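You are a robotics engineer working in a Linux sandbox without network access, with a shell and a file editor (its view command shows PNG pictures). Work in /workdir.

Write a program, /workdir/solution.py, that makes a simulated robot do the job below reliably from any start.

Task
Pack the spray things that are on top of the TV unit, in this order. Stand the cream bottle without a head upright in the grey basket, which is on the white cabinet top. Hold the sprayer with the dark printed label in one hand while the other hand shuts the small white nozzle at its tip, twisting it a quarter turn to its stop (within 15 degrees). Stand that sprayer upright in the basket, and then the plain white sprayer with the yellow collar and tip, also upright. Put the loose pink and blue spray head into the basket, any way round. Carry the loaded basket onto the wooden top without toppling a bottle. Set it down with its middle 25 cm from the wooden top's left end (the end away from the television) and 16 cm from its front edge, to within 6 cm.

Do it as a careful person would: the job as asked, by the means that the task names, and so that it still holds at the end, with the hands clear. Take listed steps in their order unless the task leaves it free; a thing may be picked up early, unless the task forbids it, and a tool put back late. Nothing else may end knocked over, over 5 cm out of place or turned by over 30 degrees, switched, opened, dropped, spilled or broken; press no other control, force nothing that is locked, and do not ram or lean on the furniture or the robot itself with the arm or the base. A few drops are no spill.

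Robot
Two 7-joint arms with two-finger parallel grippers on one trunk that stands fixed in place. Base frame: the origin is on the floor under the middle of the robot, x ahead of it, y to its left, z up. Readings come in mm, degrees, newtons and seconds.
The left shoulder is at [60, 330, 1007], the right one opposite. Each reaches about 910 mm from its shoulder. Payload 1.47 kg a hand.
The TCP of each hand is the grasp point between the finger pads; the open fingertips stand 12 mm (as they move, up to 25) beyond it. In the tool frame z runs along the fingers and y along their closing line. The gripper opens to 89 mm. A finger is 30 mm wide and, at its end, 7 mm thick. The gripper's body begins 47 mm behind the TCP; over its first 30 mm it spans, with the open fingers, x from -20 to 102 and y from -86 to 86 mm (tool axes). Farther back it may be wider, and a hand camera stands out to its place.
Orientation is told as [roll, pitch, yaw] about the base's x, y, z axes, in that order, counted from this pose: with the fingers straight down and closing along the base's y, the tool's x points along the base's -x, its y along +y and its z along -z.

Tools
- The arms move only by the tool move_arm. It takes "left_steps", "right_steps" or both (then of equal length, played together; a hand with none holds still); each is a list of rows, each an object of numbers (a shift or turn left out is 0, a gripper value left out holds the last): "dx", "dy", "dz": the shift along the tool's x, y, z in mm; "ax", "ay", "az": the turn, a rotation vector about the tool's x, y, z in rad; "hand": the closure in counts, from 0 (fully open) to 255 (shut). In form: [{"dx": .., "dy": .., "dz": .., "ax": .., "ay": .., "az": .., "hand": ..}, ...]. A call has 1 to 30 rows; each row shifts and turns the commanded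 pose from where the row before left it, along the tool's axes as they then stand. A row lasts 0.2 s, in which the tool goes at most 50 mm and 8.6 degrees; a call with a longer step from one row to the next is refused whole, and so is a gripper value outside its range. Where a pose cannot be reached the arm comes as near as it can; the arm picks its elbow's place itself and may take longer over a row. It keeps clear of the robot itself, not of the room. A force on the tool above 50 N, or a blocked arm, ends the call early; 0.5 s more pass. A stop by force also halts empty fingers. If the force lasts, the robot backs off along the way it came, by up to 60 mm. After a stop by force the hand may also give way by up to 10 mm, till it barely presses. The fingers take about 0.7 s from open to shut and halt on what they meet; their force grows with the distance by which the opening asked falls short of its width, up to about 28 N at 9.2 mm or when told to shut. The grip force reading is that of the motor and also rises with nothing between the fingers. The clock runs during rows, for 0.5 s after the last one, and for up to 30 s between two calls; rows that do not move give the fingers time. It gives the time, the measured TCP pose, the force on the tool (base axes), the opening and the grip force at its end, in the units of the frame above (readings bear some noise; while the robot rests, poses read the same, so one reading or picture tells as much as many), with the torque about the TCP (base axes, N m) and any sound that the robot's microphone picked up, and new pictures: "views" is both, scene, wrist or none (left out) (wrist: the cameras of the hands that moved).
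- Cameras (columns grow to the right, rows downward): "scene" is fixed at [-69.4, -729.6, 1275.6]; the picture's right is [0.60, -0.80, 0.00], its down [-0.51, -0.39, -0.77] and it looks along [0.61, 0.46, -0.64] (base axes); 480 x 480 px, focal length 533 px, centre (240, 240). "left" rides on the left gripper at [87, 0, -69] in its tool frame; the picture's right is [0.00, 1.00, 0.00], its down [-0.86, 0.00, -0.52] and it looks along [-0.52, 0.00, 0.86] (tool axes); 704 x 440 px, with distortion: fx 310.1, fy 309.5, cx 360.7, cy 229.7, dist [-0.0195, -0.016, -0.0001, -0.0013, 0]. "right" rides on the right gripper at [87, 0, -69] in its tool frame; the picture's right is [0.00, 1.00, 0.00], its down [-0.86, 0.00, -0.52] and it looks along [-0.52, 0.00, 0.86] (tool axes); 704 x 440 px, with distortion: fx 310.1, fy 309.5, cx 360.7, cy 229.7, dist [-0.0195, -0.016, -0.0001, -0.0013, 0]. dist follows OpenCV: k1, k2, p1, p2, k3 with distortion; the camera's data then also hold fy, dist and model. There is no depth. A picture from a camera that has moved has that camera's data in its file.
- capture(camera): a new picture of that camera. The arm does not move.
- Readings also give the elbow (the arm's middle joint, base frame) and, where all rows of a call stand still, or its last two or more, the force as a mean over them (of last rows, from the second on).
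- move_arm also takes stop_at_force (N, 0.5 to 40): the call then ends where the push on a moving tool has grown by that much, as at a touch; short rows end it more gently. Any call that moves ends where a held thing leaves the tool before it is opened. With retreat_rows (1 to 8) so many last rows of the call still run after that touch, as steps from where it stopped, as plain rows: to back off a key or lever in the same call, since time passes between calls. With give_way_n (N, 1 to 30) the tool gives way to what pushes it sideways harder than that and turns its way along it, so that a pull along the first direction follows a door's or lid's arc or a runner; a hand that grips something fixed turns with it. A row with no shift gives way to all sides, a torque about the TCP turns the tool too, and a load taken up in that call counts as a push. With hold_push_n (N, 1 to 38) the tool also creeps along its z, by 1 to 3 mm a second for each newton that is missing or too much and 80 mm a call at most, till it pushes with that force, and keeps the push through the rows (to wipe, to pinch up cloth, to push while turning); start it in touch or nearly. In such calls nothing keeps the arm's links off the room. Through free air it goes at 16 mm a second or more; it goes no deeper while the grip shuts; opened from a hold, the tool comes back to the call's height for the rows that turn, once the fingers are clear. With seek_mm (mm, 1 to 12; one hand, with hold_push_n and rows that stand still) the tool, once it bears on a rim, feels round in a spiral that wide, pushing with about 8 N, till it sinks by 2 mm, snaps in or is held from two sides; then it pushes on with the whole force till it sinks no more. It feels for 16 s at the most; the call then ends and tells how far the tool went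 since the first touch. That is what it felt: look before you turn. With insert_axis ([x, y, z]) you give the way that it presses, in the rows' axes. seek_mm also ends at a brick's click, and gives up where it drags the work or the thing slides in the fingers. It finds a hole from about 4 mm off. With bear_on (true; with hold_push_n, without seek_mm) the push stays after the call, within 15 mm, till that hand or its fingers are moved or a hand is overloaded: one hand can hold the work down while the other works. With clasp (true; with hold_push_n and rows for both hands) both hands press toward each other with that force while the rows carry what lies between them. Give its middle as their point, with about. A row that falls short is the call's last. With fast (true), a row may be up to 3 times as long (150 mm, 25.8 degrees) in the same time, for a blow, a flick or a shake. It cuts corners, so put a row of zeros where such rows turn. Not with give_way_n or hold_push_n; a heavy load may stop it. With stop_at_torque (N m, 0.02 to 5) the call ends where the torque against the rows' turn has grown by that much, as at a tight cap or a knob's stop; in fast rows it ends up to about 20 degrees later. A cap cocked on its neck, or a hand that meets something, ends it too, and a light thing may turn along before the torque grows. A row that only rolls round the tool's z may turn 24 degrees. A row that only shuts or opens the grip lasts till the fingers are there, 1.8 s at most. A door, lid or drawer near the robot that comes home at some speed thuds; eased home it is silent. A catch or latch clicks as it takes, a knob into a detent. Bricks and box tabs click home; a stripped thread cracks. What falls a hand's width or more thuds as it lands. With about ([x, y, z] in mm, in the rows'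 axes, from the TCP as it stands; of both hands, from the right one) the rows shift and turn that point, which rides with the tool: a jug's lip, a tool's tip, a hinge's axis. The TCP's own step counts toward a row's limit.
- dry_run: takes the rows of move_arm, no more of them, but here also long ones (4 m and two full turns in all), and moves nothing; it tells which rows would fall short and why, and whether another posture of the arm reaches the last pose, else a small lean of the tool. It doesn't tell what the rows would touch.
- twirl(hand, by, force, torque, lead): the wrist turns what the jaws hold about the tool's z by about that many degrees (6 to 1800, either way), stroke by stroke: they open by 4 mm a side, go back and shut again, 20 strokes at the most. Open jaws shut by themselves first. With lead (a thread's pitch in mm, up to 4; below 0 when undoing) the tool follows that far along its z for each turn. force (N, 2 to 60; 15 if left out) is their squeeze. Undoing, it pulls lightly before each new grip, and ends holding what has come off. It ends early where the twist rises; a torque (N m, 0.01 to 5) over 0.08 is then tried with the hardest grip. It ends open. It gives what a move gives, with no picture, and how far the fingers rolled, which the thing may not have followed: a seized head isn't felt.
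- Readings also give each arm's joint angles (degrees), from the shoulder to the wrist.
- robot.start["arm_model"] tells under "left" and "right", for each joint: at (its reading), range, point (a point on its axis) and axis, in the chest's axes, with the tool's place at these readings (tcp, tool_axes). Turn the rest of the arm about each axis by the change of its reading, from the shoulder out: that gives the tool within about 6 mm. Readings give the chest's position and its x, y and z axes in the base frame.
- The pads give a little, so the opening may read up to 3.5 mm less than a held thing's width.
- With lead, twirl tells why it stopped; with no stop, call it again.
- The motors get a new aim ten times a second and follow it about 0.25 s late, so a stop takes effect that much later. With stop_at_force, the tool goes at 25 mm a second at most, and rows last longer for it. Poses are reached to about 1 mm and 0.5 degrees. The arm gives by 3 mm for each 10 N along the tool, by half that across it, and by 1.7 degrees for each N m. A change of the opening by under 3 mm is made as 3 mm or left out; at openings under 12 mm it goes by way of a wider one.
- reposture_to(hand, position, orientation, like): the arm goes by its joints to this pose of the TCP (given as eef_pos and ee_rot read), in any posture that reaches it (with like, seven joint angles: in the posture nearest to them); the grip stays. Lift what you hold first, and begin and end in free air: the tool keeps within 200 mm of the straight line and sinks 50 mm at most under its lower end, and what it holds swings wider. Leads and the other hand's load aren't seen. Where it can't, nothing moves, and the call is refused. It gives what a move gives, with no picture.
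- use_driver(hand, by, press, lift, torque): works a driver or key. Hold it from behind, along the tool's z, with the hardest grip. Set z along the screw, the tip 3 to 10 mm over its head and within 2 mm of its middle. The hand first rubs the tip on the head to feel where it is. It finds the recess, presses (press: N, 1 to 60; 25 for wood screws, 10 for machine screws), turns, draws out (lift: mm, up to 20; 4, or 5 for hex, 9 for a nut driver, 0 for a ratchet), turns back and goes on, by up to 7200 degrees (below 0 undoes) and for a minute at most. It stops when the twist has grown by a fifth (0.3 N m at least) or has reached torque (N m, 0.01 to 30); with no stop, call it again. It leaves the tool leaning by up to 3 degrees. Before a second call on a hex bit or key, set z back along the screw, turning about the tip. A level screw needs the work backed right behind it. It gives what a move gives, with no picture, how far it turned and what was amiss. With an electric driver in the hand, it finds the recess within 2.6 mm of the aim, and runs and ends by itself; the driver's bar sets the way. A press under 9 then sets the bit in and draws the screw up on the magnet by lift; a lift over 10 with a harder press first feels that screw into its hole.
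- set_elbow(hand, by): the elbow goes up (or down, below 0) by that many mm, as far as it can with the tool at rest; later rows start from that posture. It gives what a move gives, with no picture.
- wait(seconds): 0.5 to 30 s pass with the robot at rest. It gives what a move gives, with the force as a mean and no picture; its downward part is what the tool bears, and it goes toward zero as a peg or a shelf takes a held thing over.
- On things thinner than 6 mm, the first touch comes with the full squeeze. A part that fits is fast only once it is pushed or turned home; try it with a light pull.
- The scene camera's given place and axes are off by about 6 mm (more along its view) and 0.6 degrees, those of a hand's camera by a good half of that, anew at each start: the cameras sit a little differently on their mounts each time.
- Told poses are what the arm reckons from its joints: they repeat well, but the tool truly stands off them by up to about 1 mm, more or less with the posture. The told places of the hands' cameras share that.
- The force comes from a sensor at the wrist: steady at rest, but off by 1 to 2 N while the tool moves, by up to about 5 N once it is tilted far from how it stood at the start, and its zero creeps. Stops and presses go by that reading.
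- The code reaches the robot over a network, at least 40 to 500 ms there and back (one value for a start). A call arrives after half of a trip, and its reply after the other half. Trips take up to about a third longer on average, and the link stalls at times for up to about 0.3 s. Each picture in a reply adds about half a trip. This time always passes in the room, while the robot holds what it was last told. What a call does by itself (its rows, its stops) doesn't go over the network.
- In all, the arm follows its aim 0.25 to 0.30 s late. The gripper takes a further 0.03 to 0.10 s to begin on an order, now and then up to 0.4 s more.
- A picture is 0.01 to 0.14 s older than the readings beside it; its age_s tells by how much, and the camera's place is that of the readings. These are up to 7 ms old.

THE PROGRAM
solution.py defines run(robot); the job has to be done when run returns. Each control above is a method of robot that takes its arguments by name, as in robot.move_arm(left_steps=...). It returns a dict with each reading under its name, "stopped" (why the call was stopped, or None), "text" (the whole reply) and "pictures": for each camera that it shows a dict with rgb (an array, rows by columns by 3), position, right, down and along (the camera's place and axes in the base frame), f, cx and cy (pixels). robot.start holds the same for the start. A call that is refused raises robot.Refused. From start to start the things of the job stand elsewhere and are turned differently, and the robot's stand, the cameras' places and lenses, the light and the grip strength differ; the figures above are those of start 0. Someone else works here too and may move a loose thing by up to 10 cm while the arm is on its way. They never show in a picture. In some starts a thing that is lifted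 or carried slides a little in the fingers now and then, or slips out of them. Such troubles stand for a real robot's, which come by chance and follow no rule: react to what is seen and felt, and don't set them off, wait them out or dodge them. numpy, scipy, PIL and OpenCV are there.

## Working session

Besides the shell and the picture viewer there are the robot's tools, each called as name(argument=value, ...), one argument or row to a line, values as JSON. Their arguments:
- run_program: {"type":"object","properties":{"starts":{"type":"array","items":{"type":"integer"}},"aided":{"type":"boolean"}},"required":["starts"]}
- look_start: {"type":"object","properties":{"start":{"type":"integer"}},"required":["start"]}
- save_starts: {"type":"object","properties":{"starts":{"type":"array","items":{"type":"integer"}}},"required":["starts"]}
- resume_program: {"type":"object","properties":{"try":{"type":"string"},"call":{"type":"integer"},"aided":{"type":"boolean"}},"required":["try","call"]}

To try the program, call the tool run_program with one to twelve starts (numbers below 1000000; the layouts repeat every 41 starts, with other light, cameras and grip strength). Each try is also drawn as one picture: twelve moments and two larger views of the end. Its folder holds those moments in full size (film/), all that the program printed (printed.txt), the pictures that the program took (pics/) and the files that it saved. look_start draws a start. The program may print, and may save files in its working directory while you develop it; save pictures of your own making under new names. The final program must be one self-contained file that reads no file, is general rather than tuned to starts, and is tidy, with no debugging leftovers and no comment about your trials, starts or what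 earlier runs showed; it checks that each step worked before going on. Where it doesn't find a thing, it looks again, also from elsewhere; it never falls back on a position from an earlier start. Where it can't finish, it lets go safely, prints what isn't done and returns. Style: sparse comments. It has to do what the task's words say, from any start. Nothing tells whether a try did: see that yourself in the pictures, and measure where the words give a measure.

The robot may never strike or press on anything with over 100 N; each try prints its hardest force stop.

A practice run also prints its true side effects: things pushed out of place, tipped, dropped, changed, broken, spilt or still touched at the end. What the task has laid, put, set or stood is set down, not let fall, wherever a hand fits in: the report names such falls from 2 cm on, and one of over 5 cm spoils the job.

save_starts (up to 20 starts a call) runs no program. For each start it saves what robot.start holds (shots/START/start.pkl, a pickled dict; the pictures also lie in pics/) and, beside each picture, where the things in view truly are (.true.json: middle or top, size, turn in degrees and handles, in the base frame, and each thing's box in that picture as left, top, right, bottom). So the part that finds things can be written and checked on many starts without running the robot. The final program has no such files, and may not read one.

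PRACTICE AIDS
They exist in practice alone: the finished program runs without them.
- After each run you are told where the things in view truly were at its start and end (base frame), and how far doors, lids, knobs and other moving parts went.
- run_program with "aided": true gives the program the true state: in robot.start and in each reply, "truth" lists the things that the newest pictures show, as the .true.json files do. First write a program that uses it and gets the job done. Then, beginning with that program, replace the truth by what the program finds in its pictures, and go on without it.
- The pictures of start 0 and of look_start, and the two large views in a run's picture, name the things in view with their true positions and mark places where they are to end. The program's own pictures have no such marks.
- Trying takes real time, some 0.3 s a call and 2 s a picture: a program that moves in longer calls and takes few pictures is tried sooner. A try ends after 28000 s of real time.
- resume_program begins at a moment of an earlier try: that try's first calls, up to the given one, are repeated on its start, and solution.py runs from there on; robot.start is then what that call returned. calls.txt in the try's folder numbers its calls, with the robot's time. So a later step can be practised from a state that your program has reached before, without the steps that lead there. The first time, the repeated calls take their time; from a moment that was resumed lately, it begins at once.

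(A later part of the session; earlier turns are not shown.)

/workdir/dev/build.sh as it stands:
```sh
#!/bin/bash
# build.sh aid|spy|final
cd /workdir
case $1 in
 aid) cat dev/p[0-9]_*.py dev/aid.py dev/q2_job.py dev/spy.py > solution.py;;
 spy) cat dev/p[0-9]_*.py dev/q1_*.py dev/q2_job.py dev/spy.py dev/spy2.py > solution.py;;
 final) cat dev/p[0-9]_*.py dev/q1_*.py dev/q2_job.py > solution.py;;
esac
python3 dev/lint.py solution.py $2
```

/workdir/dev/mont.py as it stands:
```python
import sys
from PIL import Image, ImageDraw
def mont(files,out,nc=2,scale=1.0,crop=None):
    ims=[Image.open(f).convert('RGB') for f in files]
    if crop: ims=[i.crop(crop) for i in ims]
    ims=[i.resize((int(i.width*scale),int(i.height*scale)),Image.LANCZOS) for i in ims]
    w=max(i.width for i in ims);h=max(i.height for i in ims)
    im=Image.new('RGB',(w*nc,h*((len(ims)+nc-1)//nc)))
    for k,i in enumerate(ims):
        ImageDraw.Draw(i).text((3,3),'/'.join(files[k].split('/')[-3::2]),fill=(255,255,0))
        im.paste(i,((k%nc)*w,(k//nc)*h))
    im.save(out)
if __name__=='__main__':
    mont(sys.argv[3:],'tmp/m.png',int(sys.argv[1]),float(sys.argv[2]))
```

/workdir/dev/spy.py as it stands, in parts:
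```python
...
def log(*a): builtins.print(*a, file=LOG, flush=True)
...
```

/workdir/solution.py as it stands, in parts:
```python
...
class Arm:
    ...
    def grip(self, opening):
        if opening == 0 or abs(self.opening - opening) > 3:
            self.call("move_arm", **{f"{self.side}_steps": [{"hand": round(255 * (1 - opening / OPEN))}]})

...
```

```bash
cd /workdir && cat runs/010_start18/log.txt | cut -c1-170 | sed 's/pack\///; s/  */ /g'
```

```text
1 t3 l survey/travel [618.2 76.2 843.6] F [ 0.3 -0.1 0.2] o 88.8 2.0 
2 look l survey/look
3 t6 r survey/travel [ 592.5 -274. 883.2] F [-0.3 -0.2 0. ] o 88.8 0.0 
4 look r survey/look
5 t8 l survey/around/travel [664. 78.1 729.9] F [ 0.7 0.3 -0.6] o 88.8 1.0 
6 look l survey/around/look
7 t11 r around/park/travel [ 390.1 -420.3 859.7] F [ 0.6 0. -0.2] o 88.8 0.0 
8 t13 l survey/around/travel [640.2 -55.6 720.9] F [-0.3 0. -0.2] o 88.8 1.0 
9 look l survey/around/look
{'the cream bottle': array([ 589. , -112. , 441.5]), 'the labelled sprayer': array([ 550. , -278.7, 441.5]), 'the plain sprayer': array([ 550. , -448.7, 441.5]), 'the 
PLAN the cream bottle left w 37 cost 0.2 heading -45 tilt 35 goal [628.9 80.1 422.5] tilt 0 sway [0. 0. 0.]
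10 t16 l spy_close/close_on/grip [639.6 -55.7 721.3] F [ 0.3 0.2 -0.1] o 66.1 
11 t18 l spy_close/close_on/travel [556.8 -79.7 692.4] F [ 0.7 0.1 -0.4] o 66.1 4.0 
12 look l pick/spy_close/close_on/look
13 t20 l spy_close/close_on/glide [557. -80. 637.1] F [ 0.6 0.3 -0.5] o 66.1 
14 look l pick/spy_close/close_on/look
15 t22 l spy_close/close_on/glide [572.5 -95.9 604.9] F [ 0.3 -0.1 0. ] o 66.1 
16 t24 l spy_close/close_on/glide [ 587.2 -109.3 574.2] F [ 0.8 0. -0.3] o 66.1 
17 t26 l spy_close/close_on/grip [ 587.2 -109.1 574.4] F [ 0.7 0.2 -0.5] o 38.9 
18 t28 l pick/glide [ 586.5 -109.1 697.3] F [ 0.5 0.3 -1.1] o 38.9 
19 t30 l set_down/travel [627.2 81.8 698. ] F [ 0.7 0.4 -0.6] o 38.9 3.0 
20 look l set_down/look
 hold the cream bottle [0.8 0.5 0.4] turn 15.0 tilt 1
21 t33 l set_down/glide [626.6 83.2 574.3] F [ 0.5 0.2 -0.7] o 38.9 
22 t36 l set_down/glide [626.7 82.4 555.6] F [0.5 0.6 0.1] o 38.9 stopped in row 9 (left hand): the force on the tool changed by as much as was asked; the commande
23 t37 l set_down/withdraw/grip [626.7 82.2 555.6] F [ 0.5 0.4 -0.5] o 65.5 
24 t39 l set_down/withdraw/glide [588.4 104.3 692.7] F [ 0.7 0.1 -0.5] o 65.5 
25 look l find/look
 off the cream bottle [ 1.1 15.2] tilt 0.0
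PLAN the labelled sprayer right w 17 cost 0.7 heading 90 tilt 24 goal [535.6 154.8 422.5] tilt 0 sway [0. 0. 0.]
26 t42 l close_on/park/travel [389.4 420. 860. ] F [ 0.3 -0.2 0. ] o 65.5 1.0 
27 t43 r spy_close/close_on/grip [ 390.3 -420. 859.8] F [-0.4 0.2 0.1] o 52.1 
28 t47 r spy_close/close_on/travel [ 550.1 -295.4 707.2] F [-0.4 0.2 0. ] o 52.1 0.0 
29 look r pick/spy_close/close_on/look
30 t48 r spy_close/close_on/glide [ 550.5 -280.1 673.4] F [-0.1 0.3 0. ] o 52.1 
31 t51 r spy_close/close_on/glide [ 548.9 -263.8 638.6] F [-0.4 0.1 0.2] o 52.1 
32 t52 r spy_close/close_on/grip [ 548.8 -264. 638.7] F [-0.2 -0.1 0.1] o 19.3 
33 t54 r pick/glide [ 549. -264.2 762.7] F [-0.4 -0.1 -0.5] o 19.3 
34 t56 r shut_nozzle/travel [ 533.7 -104. 683.8] F [-0.4 0.2 -0.6] o 18.8 0.0 
35 t57 l shut_nozzle/grip [390. 419.9 860.1] F [0. 0.2 0.2] o 31.6 
36 t60 l shut_nozzle/travel [570.4 -4.3 719.6] F [ 0.5 -0.7 0.2] o 31.6 1.0 
37 look r shut_nozzle/look
38 look l shut_nozzle/look
 hold the labelled sprayer [-1.4 0.4 0.7] turn 0.4 tilt 0.29273032802166793
39 t62 l shut_nozzle/glide [559.9 -36.7 704.6] F [ 0.1 -1. 0. ] o 31.6 
40 t64 l shut_nozzle/pinch_nozzle/glide [551.8 -55.4 697.3] F [ 0.6 -0.9 0.1] o 31.6 
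41 t65 l shut_nozzle/pinch_nozzle/grip [552.2 -55.2 697.7] F [ 0.9 -1.2 0. ] o 14.8 
42 wait [ 10. -30. -60.] [ 140. -100. 30.] [ 1.2 -1.2 0.1] [-1.4 0.3 0.4] 14.8 18.8
43 t68 l shut_nozzle/twist/glide [552.2 -55.5 697.3] F [ 0.7 -0.6 0.2] o 14.8 
44 wait [ 60. 0. -140.] [ 70. -90. 70.] [ 1. -0.8 0.3] [-1. 0.1 -0.4] 14.8 18.8
45 t70 l shut_nozzle/twist/glide [552.2 -54.7 698.4] F [ 1.6 -2.6 -0.5] o 14.8 
46 wait [ 50. -20. -80.] [ 120. -110. 60.] [ 1.5 -2.2 0.2] [-1.6 1.2 0.8] 14.8 18.8
47 t72 l shut_nozzle/twist/glide [552.2 -55.2 697.9] F [ 1.6 -1.7 0. ] o 14.8 
48 wait [140. -80. 30.] [-20. 10. -20.] [ 1.5 -1.7 0.1] [-1.2 1.1 0.1] 14.8 18.8
49 t74 l shut_nozzle/twist/glide [552.6 -55.6 697.6] F [ 0.7 -1. 0.2] o 14.8 
50 wait [ 90. 0. -120.] [ 60. -80. 60.] [ 0.9 -0.7 0.2] [-0.8 -0.3 -0.5] 14.8 18.8
51 t77 l shut_nozzle/twist/glide [551.8 -54.9 697.6] F [ 1.3 -1.2 0.3] o 14.8 
52 wait [ 90. -30. -60.] [ 30. -60. 0.] [ 1.8 -1.4 0.3] [-1.6 0.5 -0.8] 14.8 18.8
53 t79 l shut_nozzle/twist/glide [552. -55. 697.7] F [ 1.6 -2.4 0.2] o 14.8 
54 wait [ 60. -50. -30.] [ 40. -50. -20.] [ 1.2 -2. 0.1] [-1.1 1.2 -0.2] 14.8 18.8
55 t81 l shut_nozzle/twist/glide [552. -55.3 697.4] F [ 1.1 -2. 0.1] o 14.8 
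56 wait [ 70. -60. 40.] [ 50. -30. -70.] [ 1.1 -1.8 0.1] [-1.1 0.8 0.1] 14.8 18.8
57 t83 l shut_nozzle/twist/glide [552.3 -55.2 697.8] F [ 0.8 -1.8 0. ] o 14.8 
58 wait [100. -40. -40.] [-10. -40. -10.] [ 0.7 -1.5 0.1] [-0.6 0.8 0.7] 14.8 18.8
59 t86 l shut_nozzle/twist/glide [552. -55. 697.6] F [ 0.2 -2.1 0.1] o 14.8 
60 wait [150. 50. -10.] [ -80. -190. -80.] [-0.1 -2.7 0.2] [-0.5 1.8 -0.2] 14.8 18.8
61 t88 l shut_nozzle/grip [552.2 -54.5 698.1] F [ 0.1 -1. 0.2] o 32.5 
62 t89 l shut_nozzle/glide [571. -2.5 719.7] F [ 0.3 -1.1 0.4] o 32.5 
63 t92 l shut_nozzle/park/travel [389.5 420.7 860.6] F [0. 0. 0.1] o 32.5 1.0 
64 t94 r set_down/travel [537.8 31.3 802.7] F [-0.3 0.1 -0.7] o 18.8 1.0 
65 t95 r set_down/travel [543.1 166.9 761.4] F [ 0. 0. -0.4] o 18.8 2.0 
66 look r set_down/look
 hold the labelled sprayer [-1.2 1.2 -0.3] turn 0.9 tilt 0.7053455706252788
67 t98 r set_down/glide [543.1 168.1 637.8] F [-0.7 0.1 -0.6] o 18.8 
68 t100 r set_down/glide [542.9 166.9 619.9] F [-0.3 -0.1 0.4] o 18.8 stopped in row 8 (right hand): the force on the tool changed by as much as was asked; the com
69 t101 r set_down/withdraw/grip [542.1 167.8 619.9] F [-0.3 -0.1 0.2] o 52.1 
70 t103 r set_down/withdraw/glide [527.7 140.3 696.3] F [-0.4 -0.4 0.1] o 52.1 
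71 look r find/look
 off the labelled sprayer [1.4 0.4] tilt 0.15822923340039696
PLAN the plain sprayer right w 17 cost 0.5 heading 90 tilt 24 goal [459.9 62.3 422.5] tilt 0 sway [0. 0. 0.]
72 t107 r spy_close/close_on/travel [ 550.2 -465.5 707.5] F [-0.4 -0.4 0.3] o 52.1 2.0 
73 look r pick/spy_close/close_on/look
74 t109 r spy_close/close_on/glide [ 549.9 -450.2 673.5] F [-0.1 0.1 0.4] o 52.1 
75 t111 r spy_close/close_on/glide [ 549.1 -434.3 638.7] F [-0.2 -0.1 0.2] o 52.1 
76 t112 r spy_close/close_on/grip [ 549. -434.5 638.8] F [-0.2 0.1 0.4] o 19.3 
77 t114 r pick/glide [ 549. -434.5 762.5] F [-0.4 -0.1 -0.6] o 18.8 
78 t117 r set_down/travel [445. 65.3 761.9] F [-0.4 0.4 -0.4] o 18.8 0.0 
79 look r set_down/look
 hold the plain sprayer [-0.5 -0.8 0.8] turn 0.2 tilt 0.37252477091235997
80 t119 r set_down/glide [447.6 66.7 637.9] F [-0.5 -0.1 -0.2] o 18.8 
81 t121 r set_down/glide [445.9 66.3 619.7] F [-0.1 -0.2 0.2] o 18.8 stopped in row 8 (right hand): the force on the tool changed by as much as was asked; the com
82 t122 r set_down/withdraw/grip [445.8 66.3 619.6] F [0. 0.1 0.5] o 52.1 
83 t124 r set_down/withdraw/glide [476. 58. 696.] F [-0.3 -0.1 -0.4] o 52.1 
84 look r find/look
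 off the plain sprayer [1.4 0.3] tilt 0.24454139388211543
PLAN the basket right w 3.2 cost 0.3 heading 96 tilt 13 goal [510. 156. 420.] tilt 0 sway 0
85 t131 r spy_close/close_on/grip [475.8 58.2 695.7] F [-0.4 0.1 0.1] o 30.0 
86 t135 r spy_close/close_on/travel [546.7 -19. 696.3] F [-0.4 0.2 -0.1] o 30.0 0.0 
87 look r move_basket/spy_close/close_on/look
88 t137 r spy_close/close_on/glide [545. -18. 556.6] F [-0.1 0.1 0. ] o 30.0 
89 look r move_basket/spy_close/close_on/look
90 t138 r spy_close/close_on/glide [546.3 -10.5 521.3] F [-0.4 0.1 0.3] o 30.0 
91 t141 r spy_close/close_on/glide [543.8 -0.3 483.3] F [-0.3 -0.2 0. ] o 30.0 
92 t142 r spy_close/close_on/grip [544. -0.6 483.1] F [-0.3 -0.3 -0.1] o 3.1 
93 t143 r plan_pick/move_basket/glide [543.8 -0.9 508.3] F [-0.4 0.2 -3.2] o 3.1 
94 look r plan_pick/move_basket/look
 hold the basket [-0.7 1.3 -0.2] turn 0.1 tilt 1
95 t147 r plan_pick/move_basket/glide [543.8 48.2 507.4] F [-0.5 0. -3.1] o 3.1 
96 look r plan_pick/move_basket/look
 hold the basket [-1.3 1.1 -0.9] turn 0.7 tilt 1
97 t148 r plan_pick/move_basket/glide [543. 47.3 507.2] F [-0.4 0.1 -3.1] o 3.1 
98 t151 r move_basket/lower/glide [543.6 46.6 483.2] F [-0.4 -0.3 -2.5] o 3.1 stopped in row 12 (right hand): the force on the tool changed by as much as was asked; the
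99 t152 r lower/withdraw/grip [543.1 47.6 483.1] F [-0.3 -0.1 -0.1] o 30.0 
100 t155 r lower/withdraw/glide [549.8 29.7 697.1] F [-0.1 0.1 -0.1] o 30.0 
>> Trying again: the basket was in the way of the pink and blue spray head.
101 look r find/look
 off the pink and blue spray head [0. 0.] tilt 174.20614388029983
102 look r find/look
 off the basket [1.3 0.4] tilt 0.0
PLAN the pink and blue spray head left w 4.4 cost 1.2 heading -13 tilt 29 goal [588.8 236. 516.5] tilt 180 sway [-50. 0. 0.]
103 t162 r close_on/park/travel [ 389.3 -420.6 859.9] F [-0.4 0.2 0. ] o 30.0 1.0 
104 t163 l spy_close/close_on/grip [389.9 420.1 860.2] F [ 0.1 0.1 -0.1] o 37.5 
105 t167 l spy_close/close_on/travel [685.4 44.3 694.1] F [ 0.4 0.2 -0.3] o 37.5 2.0 
106 look l pick/spy_close/close_on/look
107 t168 l spy_close/close_on/glide [685.2 46. 606.1] F [ 0.1 0.7 -0.2] o 37.5 
108 look l pick/spy_close/close_on/look
109 t170 l spy_close/close_on/glide [702.1 41.3 573.6] F [ 0.4 0.4 -0.4] o 37.5 
110 t172 l spy_close/close_on/glide [720.8 36.3 540.3] F [ 0.5 0.2 -0.4] o 37.5 
111 t173 l spy_close/close_on/grip [721.8 36.2 542.4] F [0. 0.3 2.5] o 5.6 
112 t176 l pick/glide [671.4 36. 777.7] F [ 0.3 0.1 -0.7] o 5.3 
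113 t180 l set_down/travel [634.5 134.1 789.2] F [ 0.3 0.2 -0.6] o 5.3 0.0 
114 t183 l set_down/travel [598.5 232.1 781.3] F [ 0.6 -0.3 0.1] o 5.3 1.0 
115 look l set_down/look
 hold the pink and blue spray head [2.7 0.3 2.3] turn 8.2 tilt 175.98636762535176
116 t186 l set_down/glide [599.2 232.3 562.3] F [ 0.4 -0.3 -0.2] o 5.3 
117 t188 l set_down/glide [599.5 232. 546.2] F [ 0.4 -0.1 0.8] o 5.3 stopped in row 8 (left hand): the force on the tool changed by as much as was asked; the comm
118 t190 l set_down/withdraw/grip [599.5 232. 546.2] F [ 0.5 -0.1 0. ] o 38.1 
119 t192 l set_down/withdraw/glide [605.3 271.2 696.2] F [0.8 0.5 0.1] o 38.1 
120 look l find/look
 off the pink and blue spray head [10.3 9.4] tilt 174.27547172032274
PLAN the basket right w 3.2 cost 1.6 heading 111 tilt 13 goal [ 610. -309. 442.] tilt 0 sway 0
121 t195 l close_on/park/travel [389.9 420.1 860.1] F [ 0.1 -0.1 0.1] o 38.1 1.0 
122 t198 r spy_close/close_on/travel [549.8 29.7 696.8] F [-0.1 -0.3 -0.1] o 30.0 1.0 
123 look r move_basket/spy_close/close_on/look
124 t201 r spy_close/close_on/glide [548.3 31.4 557. ] F [-0.4 -0.1 0. ] o 30.0 
125 look r move_basket/spy_close/close_on/look
126 t203 r spy_close/close_on/glide [546.1 38.3 520.1] F [-0.2 0.1 0.1] o 30.0 
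127 t205 r spy_close/close_on/glide [543.5 46.9 484.9] F [-0.2 -0.1 0.2] o 30.0 
128 t206 r spy_close/close_on/grip [542.5 47.8 484.7] F [-0.2 0.1 0.1] o 3.1 
129 t208 r deliver/move_basket/glide [542.5 46.6 531. ] F [-0.4 0.3 -3.2] o 3.1 
130 look r deliver/move_basket/look
 hold the basket [ 0.2 2.3 -0.3] turn 0.2 tilt 1
131 t215 r deliver/move_basket/glide [ 496.5 -300.6 529.9] F [-0.3 0.2 -3.2] o 3.1 
132 look r deliver/move_basket/look
 hold the basket [ 2.4 -1.8 -1.2] turn 0.4 tilt 1
133 t216 r deliver/move_basket/glide [ 497.4 -302.1 531.3] F [-0.1 -0.2 -3.4] o 3.1 
134 t219 r move_basket/lower/glide [ 497. -301.9 506.4] F [-0.4 -0.1 -2.2] o 3.1 stopped in row 11 (right hand): the force on the tool changed by as much as was asked;
135 t220 r lower/withdraw/grip [ 497.6 -302.4 506.6] F [-0.2 0.1 0.1] o 30.0 
136 t223 r lower/withdraw/glide [ 479.1 -301.8 696.1] F [-0.3 -0.1 0.2] o 30.0 
137 look r deliver/find/look
 off the basket [2.7 0.9] tilt 0.0
138 t226 r review/around/travel [ 540. -312.9 725.6] F [-0.5 0.2 0. ] o 30.0 2.0 
139 look r review/around/look
140 t228 r tidy_up/park/travel [ 389.8 -420.4 860.4] F [-0.5 0.1 0.2] o 30.0 0.0 
>> All done.
cpu 20.178213573999997
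```

View /workdir/runs/010_start18/film.png

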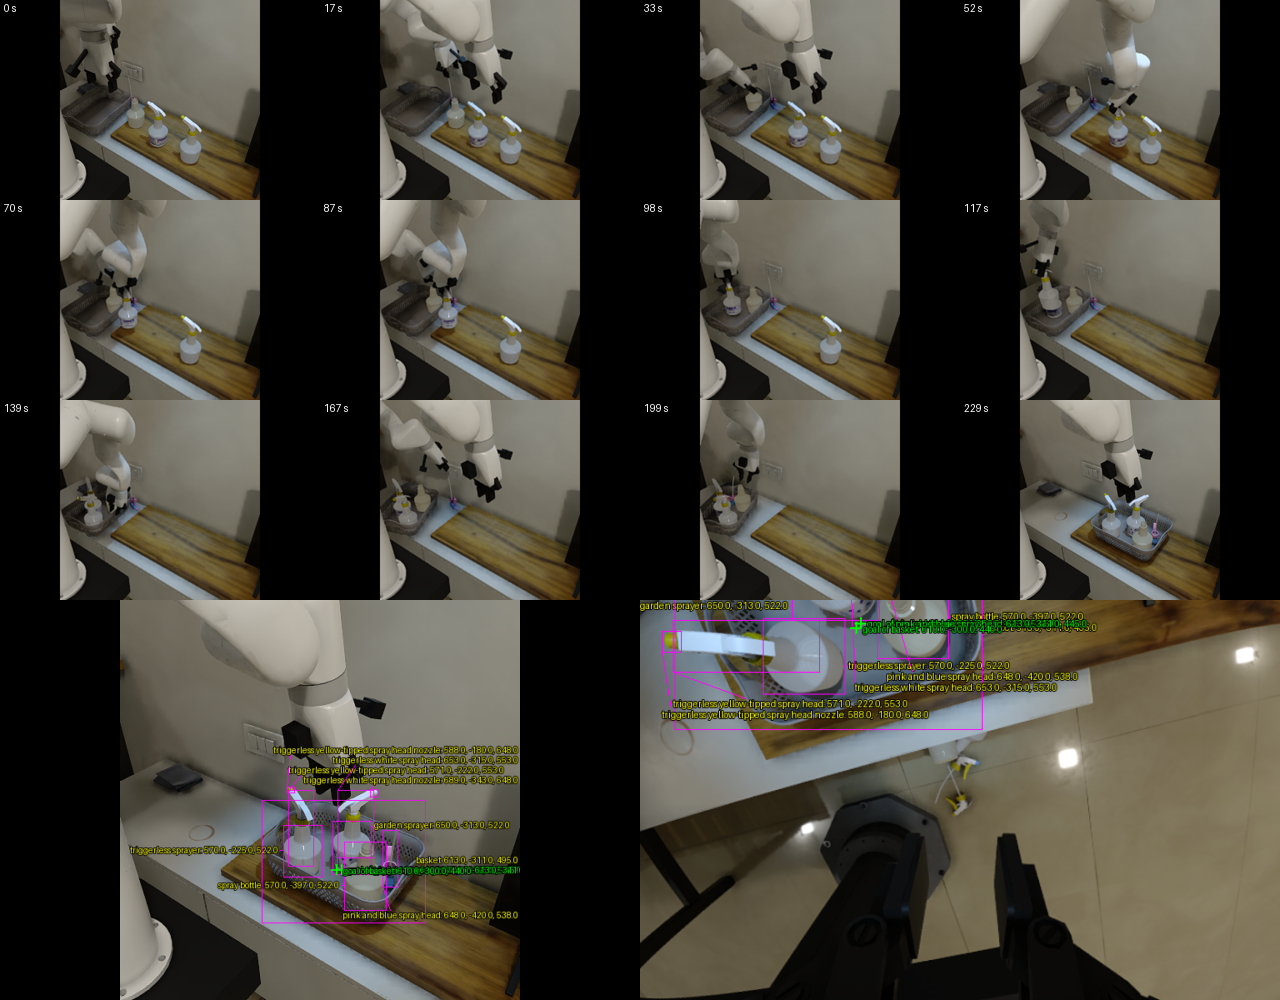

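```bash
cd /workdir
cat > dev/show.sh <<'E'
#!/bin/bash
# the notable lines of runs' logs
for d in "$@"; do echo "== $d"; grep -E "PLAN|>>|MOVED|hold|off |REFUSED|Trace|Error|File|cpu|stopped \(|thud|ERR|close_on/grip.* o [0-9]\.|pinch_nozzle/grip" $d/log.txt | sed -E 's/  */ /g; s/(\.[0-9])[0-9]+/\1/g; s/the //g; s/pink and blue spray //; s/spy_close\///' | cut -c1-${W:-150}; done
E
chmod +x dev/show.sh
```

```text
(no output)
```

run_program(
  starts=[41,48,51,73],
  aided=true,
)

```text
start 41: the program ran to its end; ended at 269 s after 145 calls; force stops 0; side effects: none; picture: runs/011_start41/film.png
truly, at the start (base frame, mm): spray bottle middle [485.0, -193.0, 519.0], turned 3.0 degrees; grey basket top [522.0, 168.0, 423.0], turned 3.0 degrees; garden sprayer middle [550.0, -411.0, 519.0], turned -90.0 degrees; triggerless white spray head nozzle middle [550.0, -363.0, 645.0], turned to 90.0 degrees (shut 0.0, open 90.0); triggerless sprayer middle [550.0, -581.0, 519.0], turned -90.0 degrees; pink and blue spray head middle [704.0, 74.0, 442.0], turned -19.0 degrees; basket middle [522.0, 168.0, 473.0], turned 3.0 degrees; wooden tv unit top top [610.0, -340.0, 442.0], turned -90.0 degrees; triggerless white spray head middle [550.0, -407.0, 550.0], turned -90.0 degrees; triggerless yellow-tipped spray head nozzle middle [550.0, -533.0, 645.0], turned to 90.0 degrees (shut 0.0, open 90.0); tv light switch middle [753.0, 20.0, 625.0], turned to 6.0 degrees (shut -6.0, open 6.0); wall lights switch middle [753.0, 51.0, 625.0], turned to 6.0 degrees (shut -6.0, open 6.0); ceiling light switch middle [753.0, 82.0, 625.0], turned to 6.0 degrees (shut -6.0, open 6.0); triggerless yellow-tipped spray head middle [550.0, -577.0, 550.0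], turned -90.0 degrees
truly, at the end (base frame, mm): spray bottle middle [570.0, -397.0, 522.0], turned -45.0 degrees; grey basket top [613.0, -311.0, 445.0], turned -90.0 degrees; garden sprayer middle [654.0, -311.0, 522.0], turned 147.0 degrees; triggerless white spray head nozzle middle [695.0, -338.0, 648.0], turned to 0.0 degrees (shut 0.0, open 90.0); triggerless sprayer middle [571.0, -225.0, 522.0], turned -93.0 degrees; pink and blue spray head middle [602.0, -369.0, 467.0], turned 73.0 degrees; basket middle [613.0, -311.0, 495.0], turned -90.0 degrees; wooden tv unit top top [610.0, -340.0, 442.0], turned -90.0 degrees; triggerless yellow-tipped spray head middle [571.0, -221.0, 553.0], turned -93.0 degrees; triggerless yellow-tipped spray head nozzle middle [573.0, -176.0, 648.0], turned to 90.0 degrees (shut 0.0, open 90.0); triggerless white spray head middle [657.0, -313.0, 553.0], turned 147.0 degrees
truly, parts that move: triggerless white spray head nozzle turns from 0 (shut) to 90 (open) degrees: 90 at the start, -0 to 90 on the way, 0 at the end; triggerless yellow-tipped spray head nozzle turns from 0 (shut) to 90 (open) degrees: 90 at the start, 90 to 90 on the way, 90 at the end; tv light switch turns from -6 (shut) to 6 (open) degrees: 6 at the start, 6 to 6 on the way, 6 at the end; wall lights switch turns from -6 (shut) to 6 (open) degrees: 6 at the start, 6 to 6 on the way, 6 at the end; ceiling light switch turns from -6 (shut) to 6 (open) degrees: 6 at the start, 6 to 6 on the way, 6 at the end; pink and blue spray head trigger turns from 0 (shut) to 20 (open) degrees: -0 at the start, -0 to -0 on the way, -0 at the end; pink and blue spray head nozzle turns from 0 (shut) to 90 (open) degrees: 90 at the start, 90 to 90 on the way,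 90 at the end; left white drawer slides from 0 (shut) to 260 (open) mm: 0 at the start, 0 to 0 on the way, 0 at the end
Trying again: the basket was in the way of the pink and blue spray head.
All done.

start 48: the program ran to its end; ended at 371 s after 178 calls; force stops 0; side effects: none; picture: runs/011_start48/film.png
truly, at the start (base frame, mm): spray bottle middle [453.0, -200.0, 519.0], turned -176.0 degrees; grey basket top [567.0, 54.0, 423.0], turned -95.0 degrees; garden sprayer middle [544.0, -370.0, 519.0], turned -90.0 degrees; triggerless white spray head nozzle middle [544.0, -322.0, 645.0], turned to 90.0 degrees (shut 0.0, open 90.0); triggerless sprayer middle [544.0, -540.0, 519.0], turned -90.0 degrees; pink and blue spray head middle [699.0, -196.0, 518.0], turned 43.0 degrees; basket middle [567.0, 54.0, 473.0], turned -95.0 degrees; wooden tv unit top top [560.0, -390.0, 442.0], turned -90.0 degrees; wall lights switch middle [703.0, 1.0, 625.0], turned to 6.0 degrees (shut -6.0, open 6.0); tv light switch middle [703.0, -30.0, 625.0], turned to 6.0 degrees (shut -6.0, open 6.0); ceiling light switch middle [703.0, 32.0, 625.0], turned to 6.0 degrees (shut -6.0, open 6.0); triggerless white spray head middle [544.0, -366.0, 550.0], turned -90.0 degrees; triggerless yellow-tipped spray head middle [544.0, -536.0, 550.0], turned -90.0 degrees; pink and blue spray head trigger middle [686.0, -156.0, 478.0], turned to -0.0 degrees (shut 0.0, open 20.0); pink and blue spray head nozzle middle [676.0, -136.0, 450.0], turned to 90.0 degrees (shut 0.0, open 90.0)
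truly, at the end (base frame, mm): spray bottle middle [606.0, -361.0, 522.0], turned -141.0 degrees; grey basket top [563.0, -361.0, 445.0], turned -90.0 degrees; garden sprayer middle [522.0, -275.0, 522.0], turned -115.0 degrees; triggerless white spray head nozzle middle [542.0, -231.0, 648.0], turned to 0.0 degrees (shut 0.0, open 90.0); triggerless sprayer middle [519.0, -446.0, 522.0], turned -10.0 degrees; pink and blue spray head middle [620.0, -465.0, 538.0], turned -70.0 degrees; basket middle [563.0, -361.0, 495.0], turned -90.0 degrees; wooden tv unit top top [560.0, -390.0, 442.0], turned -90.0 degrees; triggerless yellow-tipped spray head nozzle middle [471.0, -437.0, 648.0], turned to 90.0 degrees (shut 0.0, open 90.0); triggerless yellow-tipped spray head middle [516.0, -445.0, 553.0], turned -10.0 degrees; triggerless white spray head middle [524.0, -272.0, 553.0], turned -115.0 degrees; pink and blue spray head trigger middle [610.0, -437.0, 488.0], turned to -0.0 degrees (shut 0.0, open 20.0)
truly, parts that move: triggerless white spray head nozzle turns from 0 (shut) to 90 (open) degrees: 90 at the start, -0 to 90 on the way, 0 at the end; wall lights switch turns from -6 (shut) to 6 (open) degrees: 6 at the start, 6 to 6 on the way, 6 at the end; tv light switch turns from -6 (shut) to 6 (open) degrees: 6 at the start, 6 to 6 on the way, 6 at the end; ceiling light switch turns from -6 (shut) to 6 (open) degrees: 6 at the start, 6 to 6 on the way, 6 at the end; pink and blue spray head trigger turns from 0 (shut) to 20 (open) degrees: -0 at the start, -0 to -0 on the way, -0 at the end; pink and blue spray head nozzle turns from 0 (shut) to 90 (open) degrees: 90 at the start, 90 to 90 on the way, 90 at the end; triggerless yellow-tipped spray head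 nozzle turns from 0 (shut) to 90 (open) degrees: 90 at the start, 90 to 90 on the way, 90 at the end; right white drawer slides from 0 (shut) to 260 (open) mm: 0 at the start, 0 to 0 on the way, 0 at the end
Trying again: the basket was in the way of the pink and blue spray head.
Trying again: the place for the pink and blue spray head has changed.
All done.

start 51: the program ran to its end; ended at 240 s after 123 calls; force stops 0; side effects: none; picture: runs/011_start51/film.png
truly, at the start (base frame, mm): spray bottle middle [600.0, -134.0, 519.0], turned -90.0 degrees; grey basket top [543.0, 122.0, 423.0], turned 89.0 degrees; garden sprayer middle [600.0, -284.0, 519.0], turned -90.0 degrees; triggerless white spray head nozzle middle [600.0, -236.0, 645.0], turned to 90.0 degrees (shut 0.0, open 90.0); triggerless sprayer middle [600.0, -454.0, 519.0], turned -90.0 degrees; pink and blue spray head middle [729.0, 209.0, 451.0], turned -90.0 degrees; basket middle [543.0, 122.0, 473.0], turned 89.0 degrees; wooden tv unit top top [660.0, -340.0, 442.0], turned -90.0 degrees; triggerless white spray head middle [600.0, -280.0, 550.0], turned -90.0 degrees; triggerless yellow-tipped spray head nozzle middle [600.0, -406.0, 645.0], turned to 90.0 degrees (shut 0.0, open 90.0); triggerless yellow-tipped spray head middle [600.0, -450.0, 550.0], turned -90.0 degrees; ceiling light switch middle [803.0, 82.0, 625.0], turned to 6.0 degrees (shut -6.0, open 6.0); wall lights switch middle [803.0, 51.0, 625.0], turned to 6.0 degrees (shut -6.0, open 6.0); tv light switch middle [803.0, 20.0, 625.0], turned to 6.0 degrees (shut -6.0, open 6.0); pink and blue spray head nozzle middle [729.0, 131.0, 502.0], turned to 90.0 degrees (shut 0.0, open 90.0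); pink and blue spray head trigger middle [729.0, 159.0, 480.0], turned to -0.0 degrees (shut 0.0, open 20.0)
truly, at the end (base frame, mm): spray bottle middle [701.0, -311.0, 522.0], turned -59.0 degrees; grey basket top [660.0, -310.0, 445.0], turned 90.0 degrees; garden sprayer middle [619.0, -222.0, 522.0], turned -119.0 degrees; triggerless white spray head nozzle middle [642.0, -180.0, 648.0], turned to 0.0 degrees (shut 0.0, open 90.0); triggerless sprayer middle [618.0, -395.0, 522.0], turned -14.0 degrees; pink and blue spray head middle [660.0, -260.0, 476.0], turned 41.0 degrees; basket middle [660.0, -310.0, 495.0], turned 90.0 degrees; triggerless yellow-tipped spray head nozzle middle [571.0, -383.0, 648.0], turned to 90.0 degrees (shut 0.0, open 90.0); triggerless yellow-tipped spray head middle [614.0, -394.0, 553.0], turned -14.0 degrees; triggerless white spray head middle [621.0, -219.0, 553.0], turned -119.0 degrees
truly, parts that move: triggerless white spray head nozzle turns from 0 (shut) to 90 (open) degrees: 90 at the start, -0 to 90 on the way, 0 at the end; triggerless yellow-tipped spray head nozzle turns from 0 (shut) to 90 (open) degrees: 90 at the start, 90 to 90 on the way, 90 at the end; ceiling light switch turns from -6 (shut) to 6 (open) degrees: 6 at the start, 6 to 6 on the way, 6 at the end; wall lights switch turns from -6 (shut) to 6 (open) degrees: 6 at the start, 6 to 6 on the way, 6 at the end; tv light switch turns from -6 (shut) to 6 (open) degrees: 6 at the start, 6 to 6 on the way, 6 at the end; pink and blue spray head nozzle turns from 0 (shut) to 90 (open) degrees: 90 at the start, 89.9 to 90 on the way, 90 at the end; pink and blue spray head trigger turns from 0 (shut) to 20 (open) degrees: -0 at the start, -0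 to -0 on the way, -0 at the end; right white drawer slides from 0 (shut) to 260 (open) mm: 0 at the start, 0 to 0 on the way, 0 at the end
All done.

start 73: the program ran to its end; ended at 107 s after 68 calls; force stops 0; side effects: none; picture: runs/011_start73/film.png
truly, at the start (base frame, mm): spray bottle middle [600.0, -274.0, 519.0], turned -90.0 degrees; grey basket top [550.0, 115.0, 423.0], turned 97.0 degrees; garden sprayer middle [600.0, -424.0, 519.0], turned -90.0 degrees; triggerless white spray head nozzle middle [600.0, -376.0, 645.0], turned to 90.0 degrees (shut 0.0, open 90.0); triggerless sprayer middle [600.0, -594.0, 519.0], turned -90.0 degrees; pink and blue spray head middle [747.0, 57.0, 451.0], turned -97.0 degrees; basket middle [550.0, 115.0, 473.0], turned 97.0 degrees; wooden tv unit top top [660.0, -340.0, 442.0], turned -90.0 degrees; ceiling light switch middle [803.0, 82.0, 625.0], turned to 6.0 degrees (shut -6.0, open 6.0); wall lights switch middle [803.0, 51.0, 625.0], turned to 6.0 degrees (shut -6.0, open 6.0); tv light switch middle [803.0, 20.0, 625.0], turned to 6.0 degrees (shut -6.0, open 6.0); triggerless white spray head middle [600.0, -420.0, 550.0], turned -90.0 degrees; pink and blue spray head nozzle middle [737.0, -21.0, 502.0], turned to 90.0 degrees (shut 0.0, open 90.0); pink and blue spray head trigger middle [741.0, 7.0, 480.0], turned to -0.0 degrees (shut 0.0, open 20.0); triggerless yellow-tipped spray head nozzle middle [600.0, -546.0, 645.0], turned to 90.0 degrees (shut 0.0, open 90.0)
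truly, at the end (base frame, mm): spray bottle middle [598.0, 129.0, 500.0], turned -152.0 degrees; grey basket top [550.0, 115.0, 423.0], turned 97.0 degrees; garden sprayer middle [600.0, -424.0, 519.0], turned -90.0 degrees; triggerless white spray head nozzle middle [600.0, -376.0, 645.0], turned to 90.0 degrees (shut 0.0, open 90.0); triggerless sprayer middle [600.0, -594.0, 519.0], turned -90.0 degrees; pink and blue spray head middle [747.0, 57.0, 451.0], turned -97.0 degrees; basket middle [550.0, 115.0, 473.0], turned 97.0 degrees; wooden tv unit top top [660.0, -340.0, 442.0], turned -90.0 degrees; triggerless white spray head middle [600.0, -420.0, 550.0], turned -90.0 degrees; triggerless yellow-tipped spray head nozzle middle [600.0, -546.0, 645.0], turned to 90.0 degrees (shut 0.0, open 90.0); triggerless yellow-tipped spray head middle [600.0, -590.0, 550.0], turned -90.0 degrees
truly, parts that move: triggerless white spray head nozzle turns from 0 (shut) to 90 (open) degrees: 90 at the start, 90 to 90 on the way, 90 at the end; ceiling light switch turns from -6 (shut) to 6 (open) degrees: 6 at the start, 6 to 6 on the way, 6 at the end; wall lights switch turns from -6 (shut) to 6 (open) degrees: 6 at the start, 6 to 6 on the way, 6 at the end; tv light switch turns from -6 (shut) to 6 (open) degrees: 6 at the start, 6 to 6 on the way, 6 at the end; pink and blue spray head nozzle turns from 0 (shut) to 90 (open) degrees: 90 at the start, 90 to 90 on the way, 90 at the end; pink and blue spray head trigger turns from 0 (shut) to 20 (open) degrees: -0 at the start, -0 to -0 on the way, -0 at the end; triggerless yellow-tipped spray head nozzle turns from 0 (shut) to 90 (open) degrees: 90 at the start, 90 to 90 on the way, 90 at the end; right white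 drawer slides from 0 (shut) to 260 (open) mm: 0 at the start, 0 to 0 on the way, 0 at the end
Trying again: the cream bottle did not come to stand where expected.
Trying again: the cream bottle did not come to stand where expected.
Trying again: the cream bottle did not come to stand where expected.
Trying again: the cream bottle did not come to stand where expected.
Trying again: the cream bottle did not come to stand where expected.
Trying again: the cream bottle did not come to stand where expected.
Trying again: the cream bottle did not come to stand where expected.
Trying again: the cream bottle did not come to stand where expected.
Stopping: too many tries.
Not done: packing the cream bottle, packing the labelled sprayer, packing the plain sprayer, packing the pink and blue spray head, carrying the basket, shutting the nozzle.
```

```bash
cd /workdir && dev/show.sh runs/011_start41 runs/011_start48 runs/011_start51 | grep -v -E "off (cream|labelled|plain)|hold (cream|labelled|plain|basket)"; sed -n 8,36p runs/011_start73/log.txt | cut -c1-150 | sed 's/pack\///; s/  */ /g'
```

```text
== runs/011_start41
PLAN cream bottle left w 37 cost 0.2 heading -59 tilt 35 goal [609.1 130.5 422.5] tilt 0 sway [0. 0. 0.]
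PLAN labelled sprayer right w 17 cost 0.7 heading 90 tilt 24 goal [519.8 209.9 422.5] tilt 0 sway [0. 0. 0.]
41 t73 l shut_nozzle/pinch_nozzle/grip [552.1 -55.6 698.2] F [ 1.8 -0.6 0. ] o 14.8 
PLAN plain sprayer right w 17 cost 1.1 heading 90 tilt 12 goal [439.3 121.6 422.5] tilt 0 sway [0. 0. 0.]
PLAN basket left w 3.2 cost 0.5 heading 93 tilt 13 goal [480. 181. 420.] tilt 0 sway 0
95 t168 l close_on/grip [534.7 53.7 483.9] F [ 0.2 -0.3 0. ] o 3.2 
>> Trying again: basket was in way of head.
 off head [0. 0.] tilt 96.3
 off basket [1.3 0.6] tilt 0.0
PLAN head left w 4.4 cost 9.4 heading -6 tilt 20 goal [521.2 246.6 512.3] tilt 155 sway [-50. 0. 0.]
113 t201 l close_on/grip [711.8 83.5 459.5] F [-0.1 -0.2 -0.2] o 5.3 
PLAN basket right w 3.2 cost 2.6 heading 123 tilt 13 goal [ 610. -309. 442.] tilt 0 sway 0
133 t244 r close_on/grip [521.3 73.4 485.1] F [ 0.9 -1.8 -0.1] o 3.2 
 off basket [2.4 0.7] tilt 0.0
>> All done.
cpu 19.0
== runs/011_start48
PLAN cream bottle left w 37 cost 0.3 heading -59 tilt 35 goal [532.6 142.3 422.5] tilt 0 sway [0. 0. 0.]
PLAN labelled sprayer right w 17 cost 0.7 heading 90 tilt 24 goal [532.6 142.3 422.5] tilt 0 sway [0. 0. 0.]
42 t86 l shut_nozzle/pinch_nozzle/grip [ 502.4 -184.7 697.7] F [ 1.4 -2.2 1.1] o 14.7 
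PLAN plain sprayer right w 17 cost 0.9 heading 90 tilt 18 goal [517.8 -27. 422.5] tilt 0 sway [0. 0. 0.]
PLAN basket right w 3.2 cost 0.2 heading -5 tilt 13 goal [495. 106. 420.] tilt 0 sway 0
94 t179 r close_on/grip [453.5 71.7 484.2] F [-0.7 0.1 0.2] o 3.2 
>> Trying again: basket was in way of head.
 off basket [1.8 0.8] tilt 0.0
PLAN head right w 55 cost 9.5 heading -21 tilt 42 goal [ 470. -219. 460.] tilt 92 sway [-50. 0. 0.]
 hold head [-1.4 -0.8 -0.4] turn 0.7 tilt 91.3
 off head [4.3 4.6] tilt 96.3
PLAN head right w 4.4 cost 1.6 heading -66 tilt 15 goal [506.1 0.6 516.5] tilt 180 sway [0. 0. 0.]
131 t256 r close_on/grip [ 429.1 -173.1 481.6] F [ 0.6 -0.1 -0.2] o 4.5 
 MOVED basket [496. 105. 419.5] [370. 800. 759.5]
>> Trying again: place for head has changed.
 off head [30. 6.1] tilt 174.2
PLAN head left w 4.4 cost 2.3 heading 4 tilt 18 goal [452. 741.3 856.5] tilt 180 sway [0. 0. 0.]
 MOVED cream bottle [367.4 757.4 762.5] [536. 90. 422.5]
 MOVED labelled sprayer [457.4 836.6 762.5] [486.6 199.3 422.5]
 MOVED plain sprayer [286.9 848.9 762.5] [425. 39.8 422.5]
 MOVED basket [370. 800. 759.5] [496. 105. 419.5]
148 t305 l close_on/grip [ 422.7 -204.2 605.9] F [-0.2 0.7 2.6] o 4.5 
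 hold head [ 4.5 -3. 0.8] turn 5.2 tilt 176.3
 off head [9.3 5.9] tilt 174.2
PLAN basket right w 3.2 cost 1.2 heading -21 tilt 13 goal [ 560. -359. 442.] tilt 0 sway 0
165 t341 r close_on/grip [393.1 153.1 483.6] F [ 0.5 -0.5 0.4] o 3.2 
 off basket [3.4 0.5] tilt 0.0
>> All done.
cpu 35.8
== runs/011_start51
PLAN cream bottle left w 37 cost 0.3 heading -45 tilt 35 goal [502.5 207.7 422.5] tilt 0 sway [0. 0. 0.]
PLAN labelled sprayer right w 17 cost 0.6 heading 90 tilt 24 goal [502.5 207.7 422.5] tilt 0 sway [0. 0. 0.]
41 t79 l shut_nozzle/pinch_nozzle/grip [ 551.8 -135.5 697.5] F [ 0.3 0. -0.4] o 14.7 
PLAN plain sprayer right w 17 cost 0.6 heading 90 tilt 24 goal [499.5 37.7 422.5] tilt 0 sway [0. 0. 0.]
PLAN head left w 16 cost 6.8 heading -17 tilt 16 goal [548.5 172.5 462. ] tilt 92 sway [ -0. -50. 0.]
 hold head [ 0.8 -1.2 0.4] turn 0.2 tilt 92.0
 off head [11.6 7.3] tilt 84.7
PLAN basket right w 3.2 cost 0.2 heading 0 tilt 13 goal [ 660. -309. 442.] tilt 0 sway 0
110 t211 r close_on/grip [428.8 130.7 483.6] F [-0.1 -0.1 0.3] o 3.2 
 off basket [1.5 0.8] tilt 0.0
>> All done.
cpu 11.8
8 look l survey/around/look
{'the cream bottle': array([ 600. , -274. , 441.5]), 'the labelled sprayer': array([ 600. , -423.7, 441.5]), 'the plain sprayer': array([ 600. , -59
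PLAN the cream bottle right w 37 cost 0.5 heading 119 tilt 24 goal [591.7 120.1 422.5] tilt 0 sway [0. 0. 0.]
9 t16 l close_on/park/travel [389.7 420.2 860.1] F [-0.1 0. -0.2] o 88.9 1.0 
10 t17 r spy_close/close_on/grip [ 622.9 -377.6 873.5] F [ 1.2 -0.1 0. ] o 66.1 
11 t19 r spy_close/close_on/travel [ 616.3 -304.7 694.6] F [0.8 0. 0.2] o 66.1 2.0 
12 look r pick/spy_close/close_on/look
13 t21 r spy_close/close_on/glide [ 617.6 -301.4 643.5] F [0.7 0.1 0.4] o 66.1 
14 look r pick/spy_close/close_on/look
15 t23 r spy_close/close_on/glide [ 608.5 -289. 609.1] F [1. 0. 0.] o 66.1 
16 t25 r spy_close/close_on/glide [ 600.9 -275.2 575.3] F [0.9 0.4 0.2] o 66.1 
17 t27 r spy_close/close_on/grip [ 600.7 -275. 575.3] F [1.1 0.3 0.2] o 38.1 
18 t29 r pick/glide [ 599.6 -275.1 698.8] F [ 0.9 0.2 -0.6] o 38.1 
19 t32 r set_down/travel [591.7 118.6 699.2] F [ 0.9 -0.1 -0.8] o 36.8 2.0 
20 look r set_down/look
 hold the cream bottle [-0.1 1.5 -3.9] turn 44.7 tilt 1
21 t34 r set_down/glide [591.2 119.8 574.2] F [ 1. -0.5 -0.8] o 35.3 
22 t36 r set_down/glide [591.7 119.6 567.2] F [0.9 0.1 0.1] o 35.3 stopped in row 5 (right hand): the force on the tool changed by as much as wa
23 t38 r set_down/glide [591.7 118.6 698.7] F [ 1.1 -0.3 -0.2] o 35.3 
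>> Trying again: the cream bottle did not come to stand where expected.
24 t39 r set_down/travel [591.4 118.4 699.5] F [ 0.8 -0.2 -0.2] o 35.3 1.0 
25 look r set_down/look
 hold the cream bottle [ 1.7 3.7 -9.2] turn 59.9 tilt 2
26 t41 r set_down/glide [590.2 120.4 573.8] F [ 0.9 -0.1 -0.6] o 35.3 
27 t43 r set_down/glide [591.3 119.9 567. ] F [ 1. -0.3 -0.2] o 35.3 stopped in row 5 (right hand): the force on the tool changed by as much as
28 t45 r set_down/glide [590.9 119.3 698.6] F [ 1.2 -0.3 -0.4] o 35.3 
>> Trying again: the cream bottle did not come to stand where expected.
29 t46 r set_down/travel/glide [591.1 119.3 699.4] F [ 0.9 -0.1 -0.2] o 35.3 
30 look r set_down/look
```

```bash
cd /workdir && ls runs/011_start41/film | tr '\n' ' '; python3 dev/mont.py 3 0.66 $(for r in 011_start41 011_start48 011_start51; do ls runs/$r/pics/*.png | tail -1; done) runs/011_start41/pics/11[0-9]_left.png runs/011_start51/pics/09[0-9]_left.png runs/011_start48/pics/1[012][0-9]_right.png runs/010_start18/pics/{006,009,106,108,115,120}_left.png
```

```text
00_0s.png 01_20s.png 02_40s.png 03_58s.png 04_76s.png 05_92s.png 06_119s.png 07_141s.png 08_169s.png 09_202s.png 10_239s.png 11_269s.png Traceback (most recent call last):
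  File "/workdir/dev/mont.py", line 14, in <module>
    mont(sys.argv[3:],'tmp/m.png',int(sys.argv[1]),float(sys.argv[2]))
    ~~~~^^^^^^^^^^^^^^^^^^^^^^^^^^^^^^^^^^^^^^^^^^^^^^^^^^^^^^^^^^^^^^
  File "/workdir/dev/mont.py", line 4, in mont
    ims=[Image.open(f).convert('RGB') for f in files]
         ~~~~~~~~~~^^^
    fp = builtins.open(filename, "rb")
FileNotFoundError: [Errno 2] No such file or directory: 'runs/011_start51/pics/09[0-9]_left.png'
```

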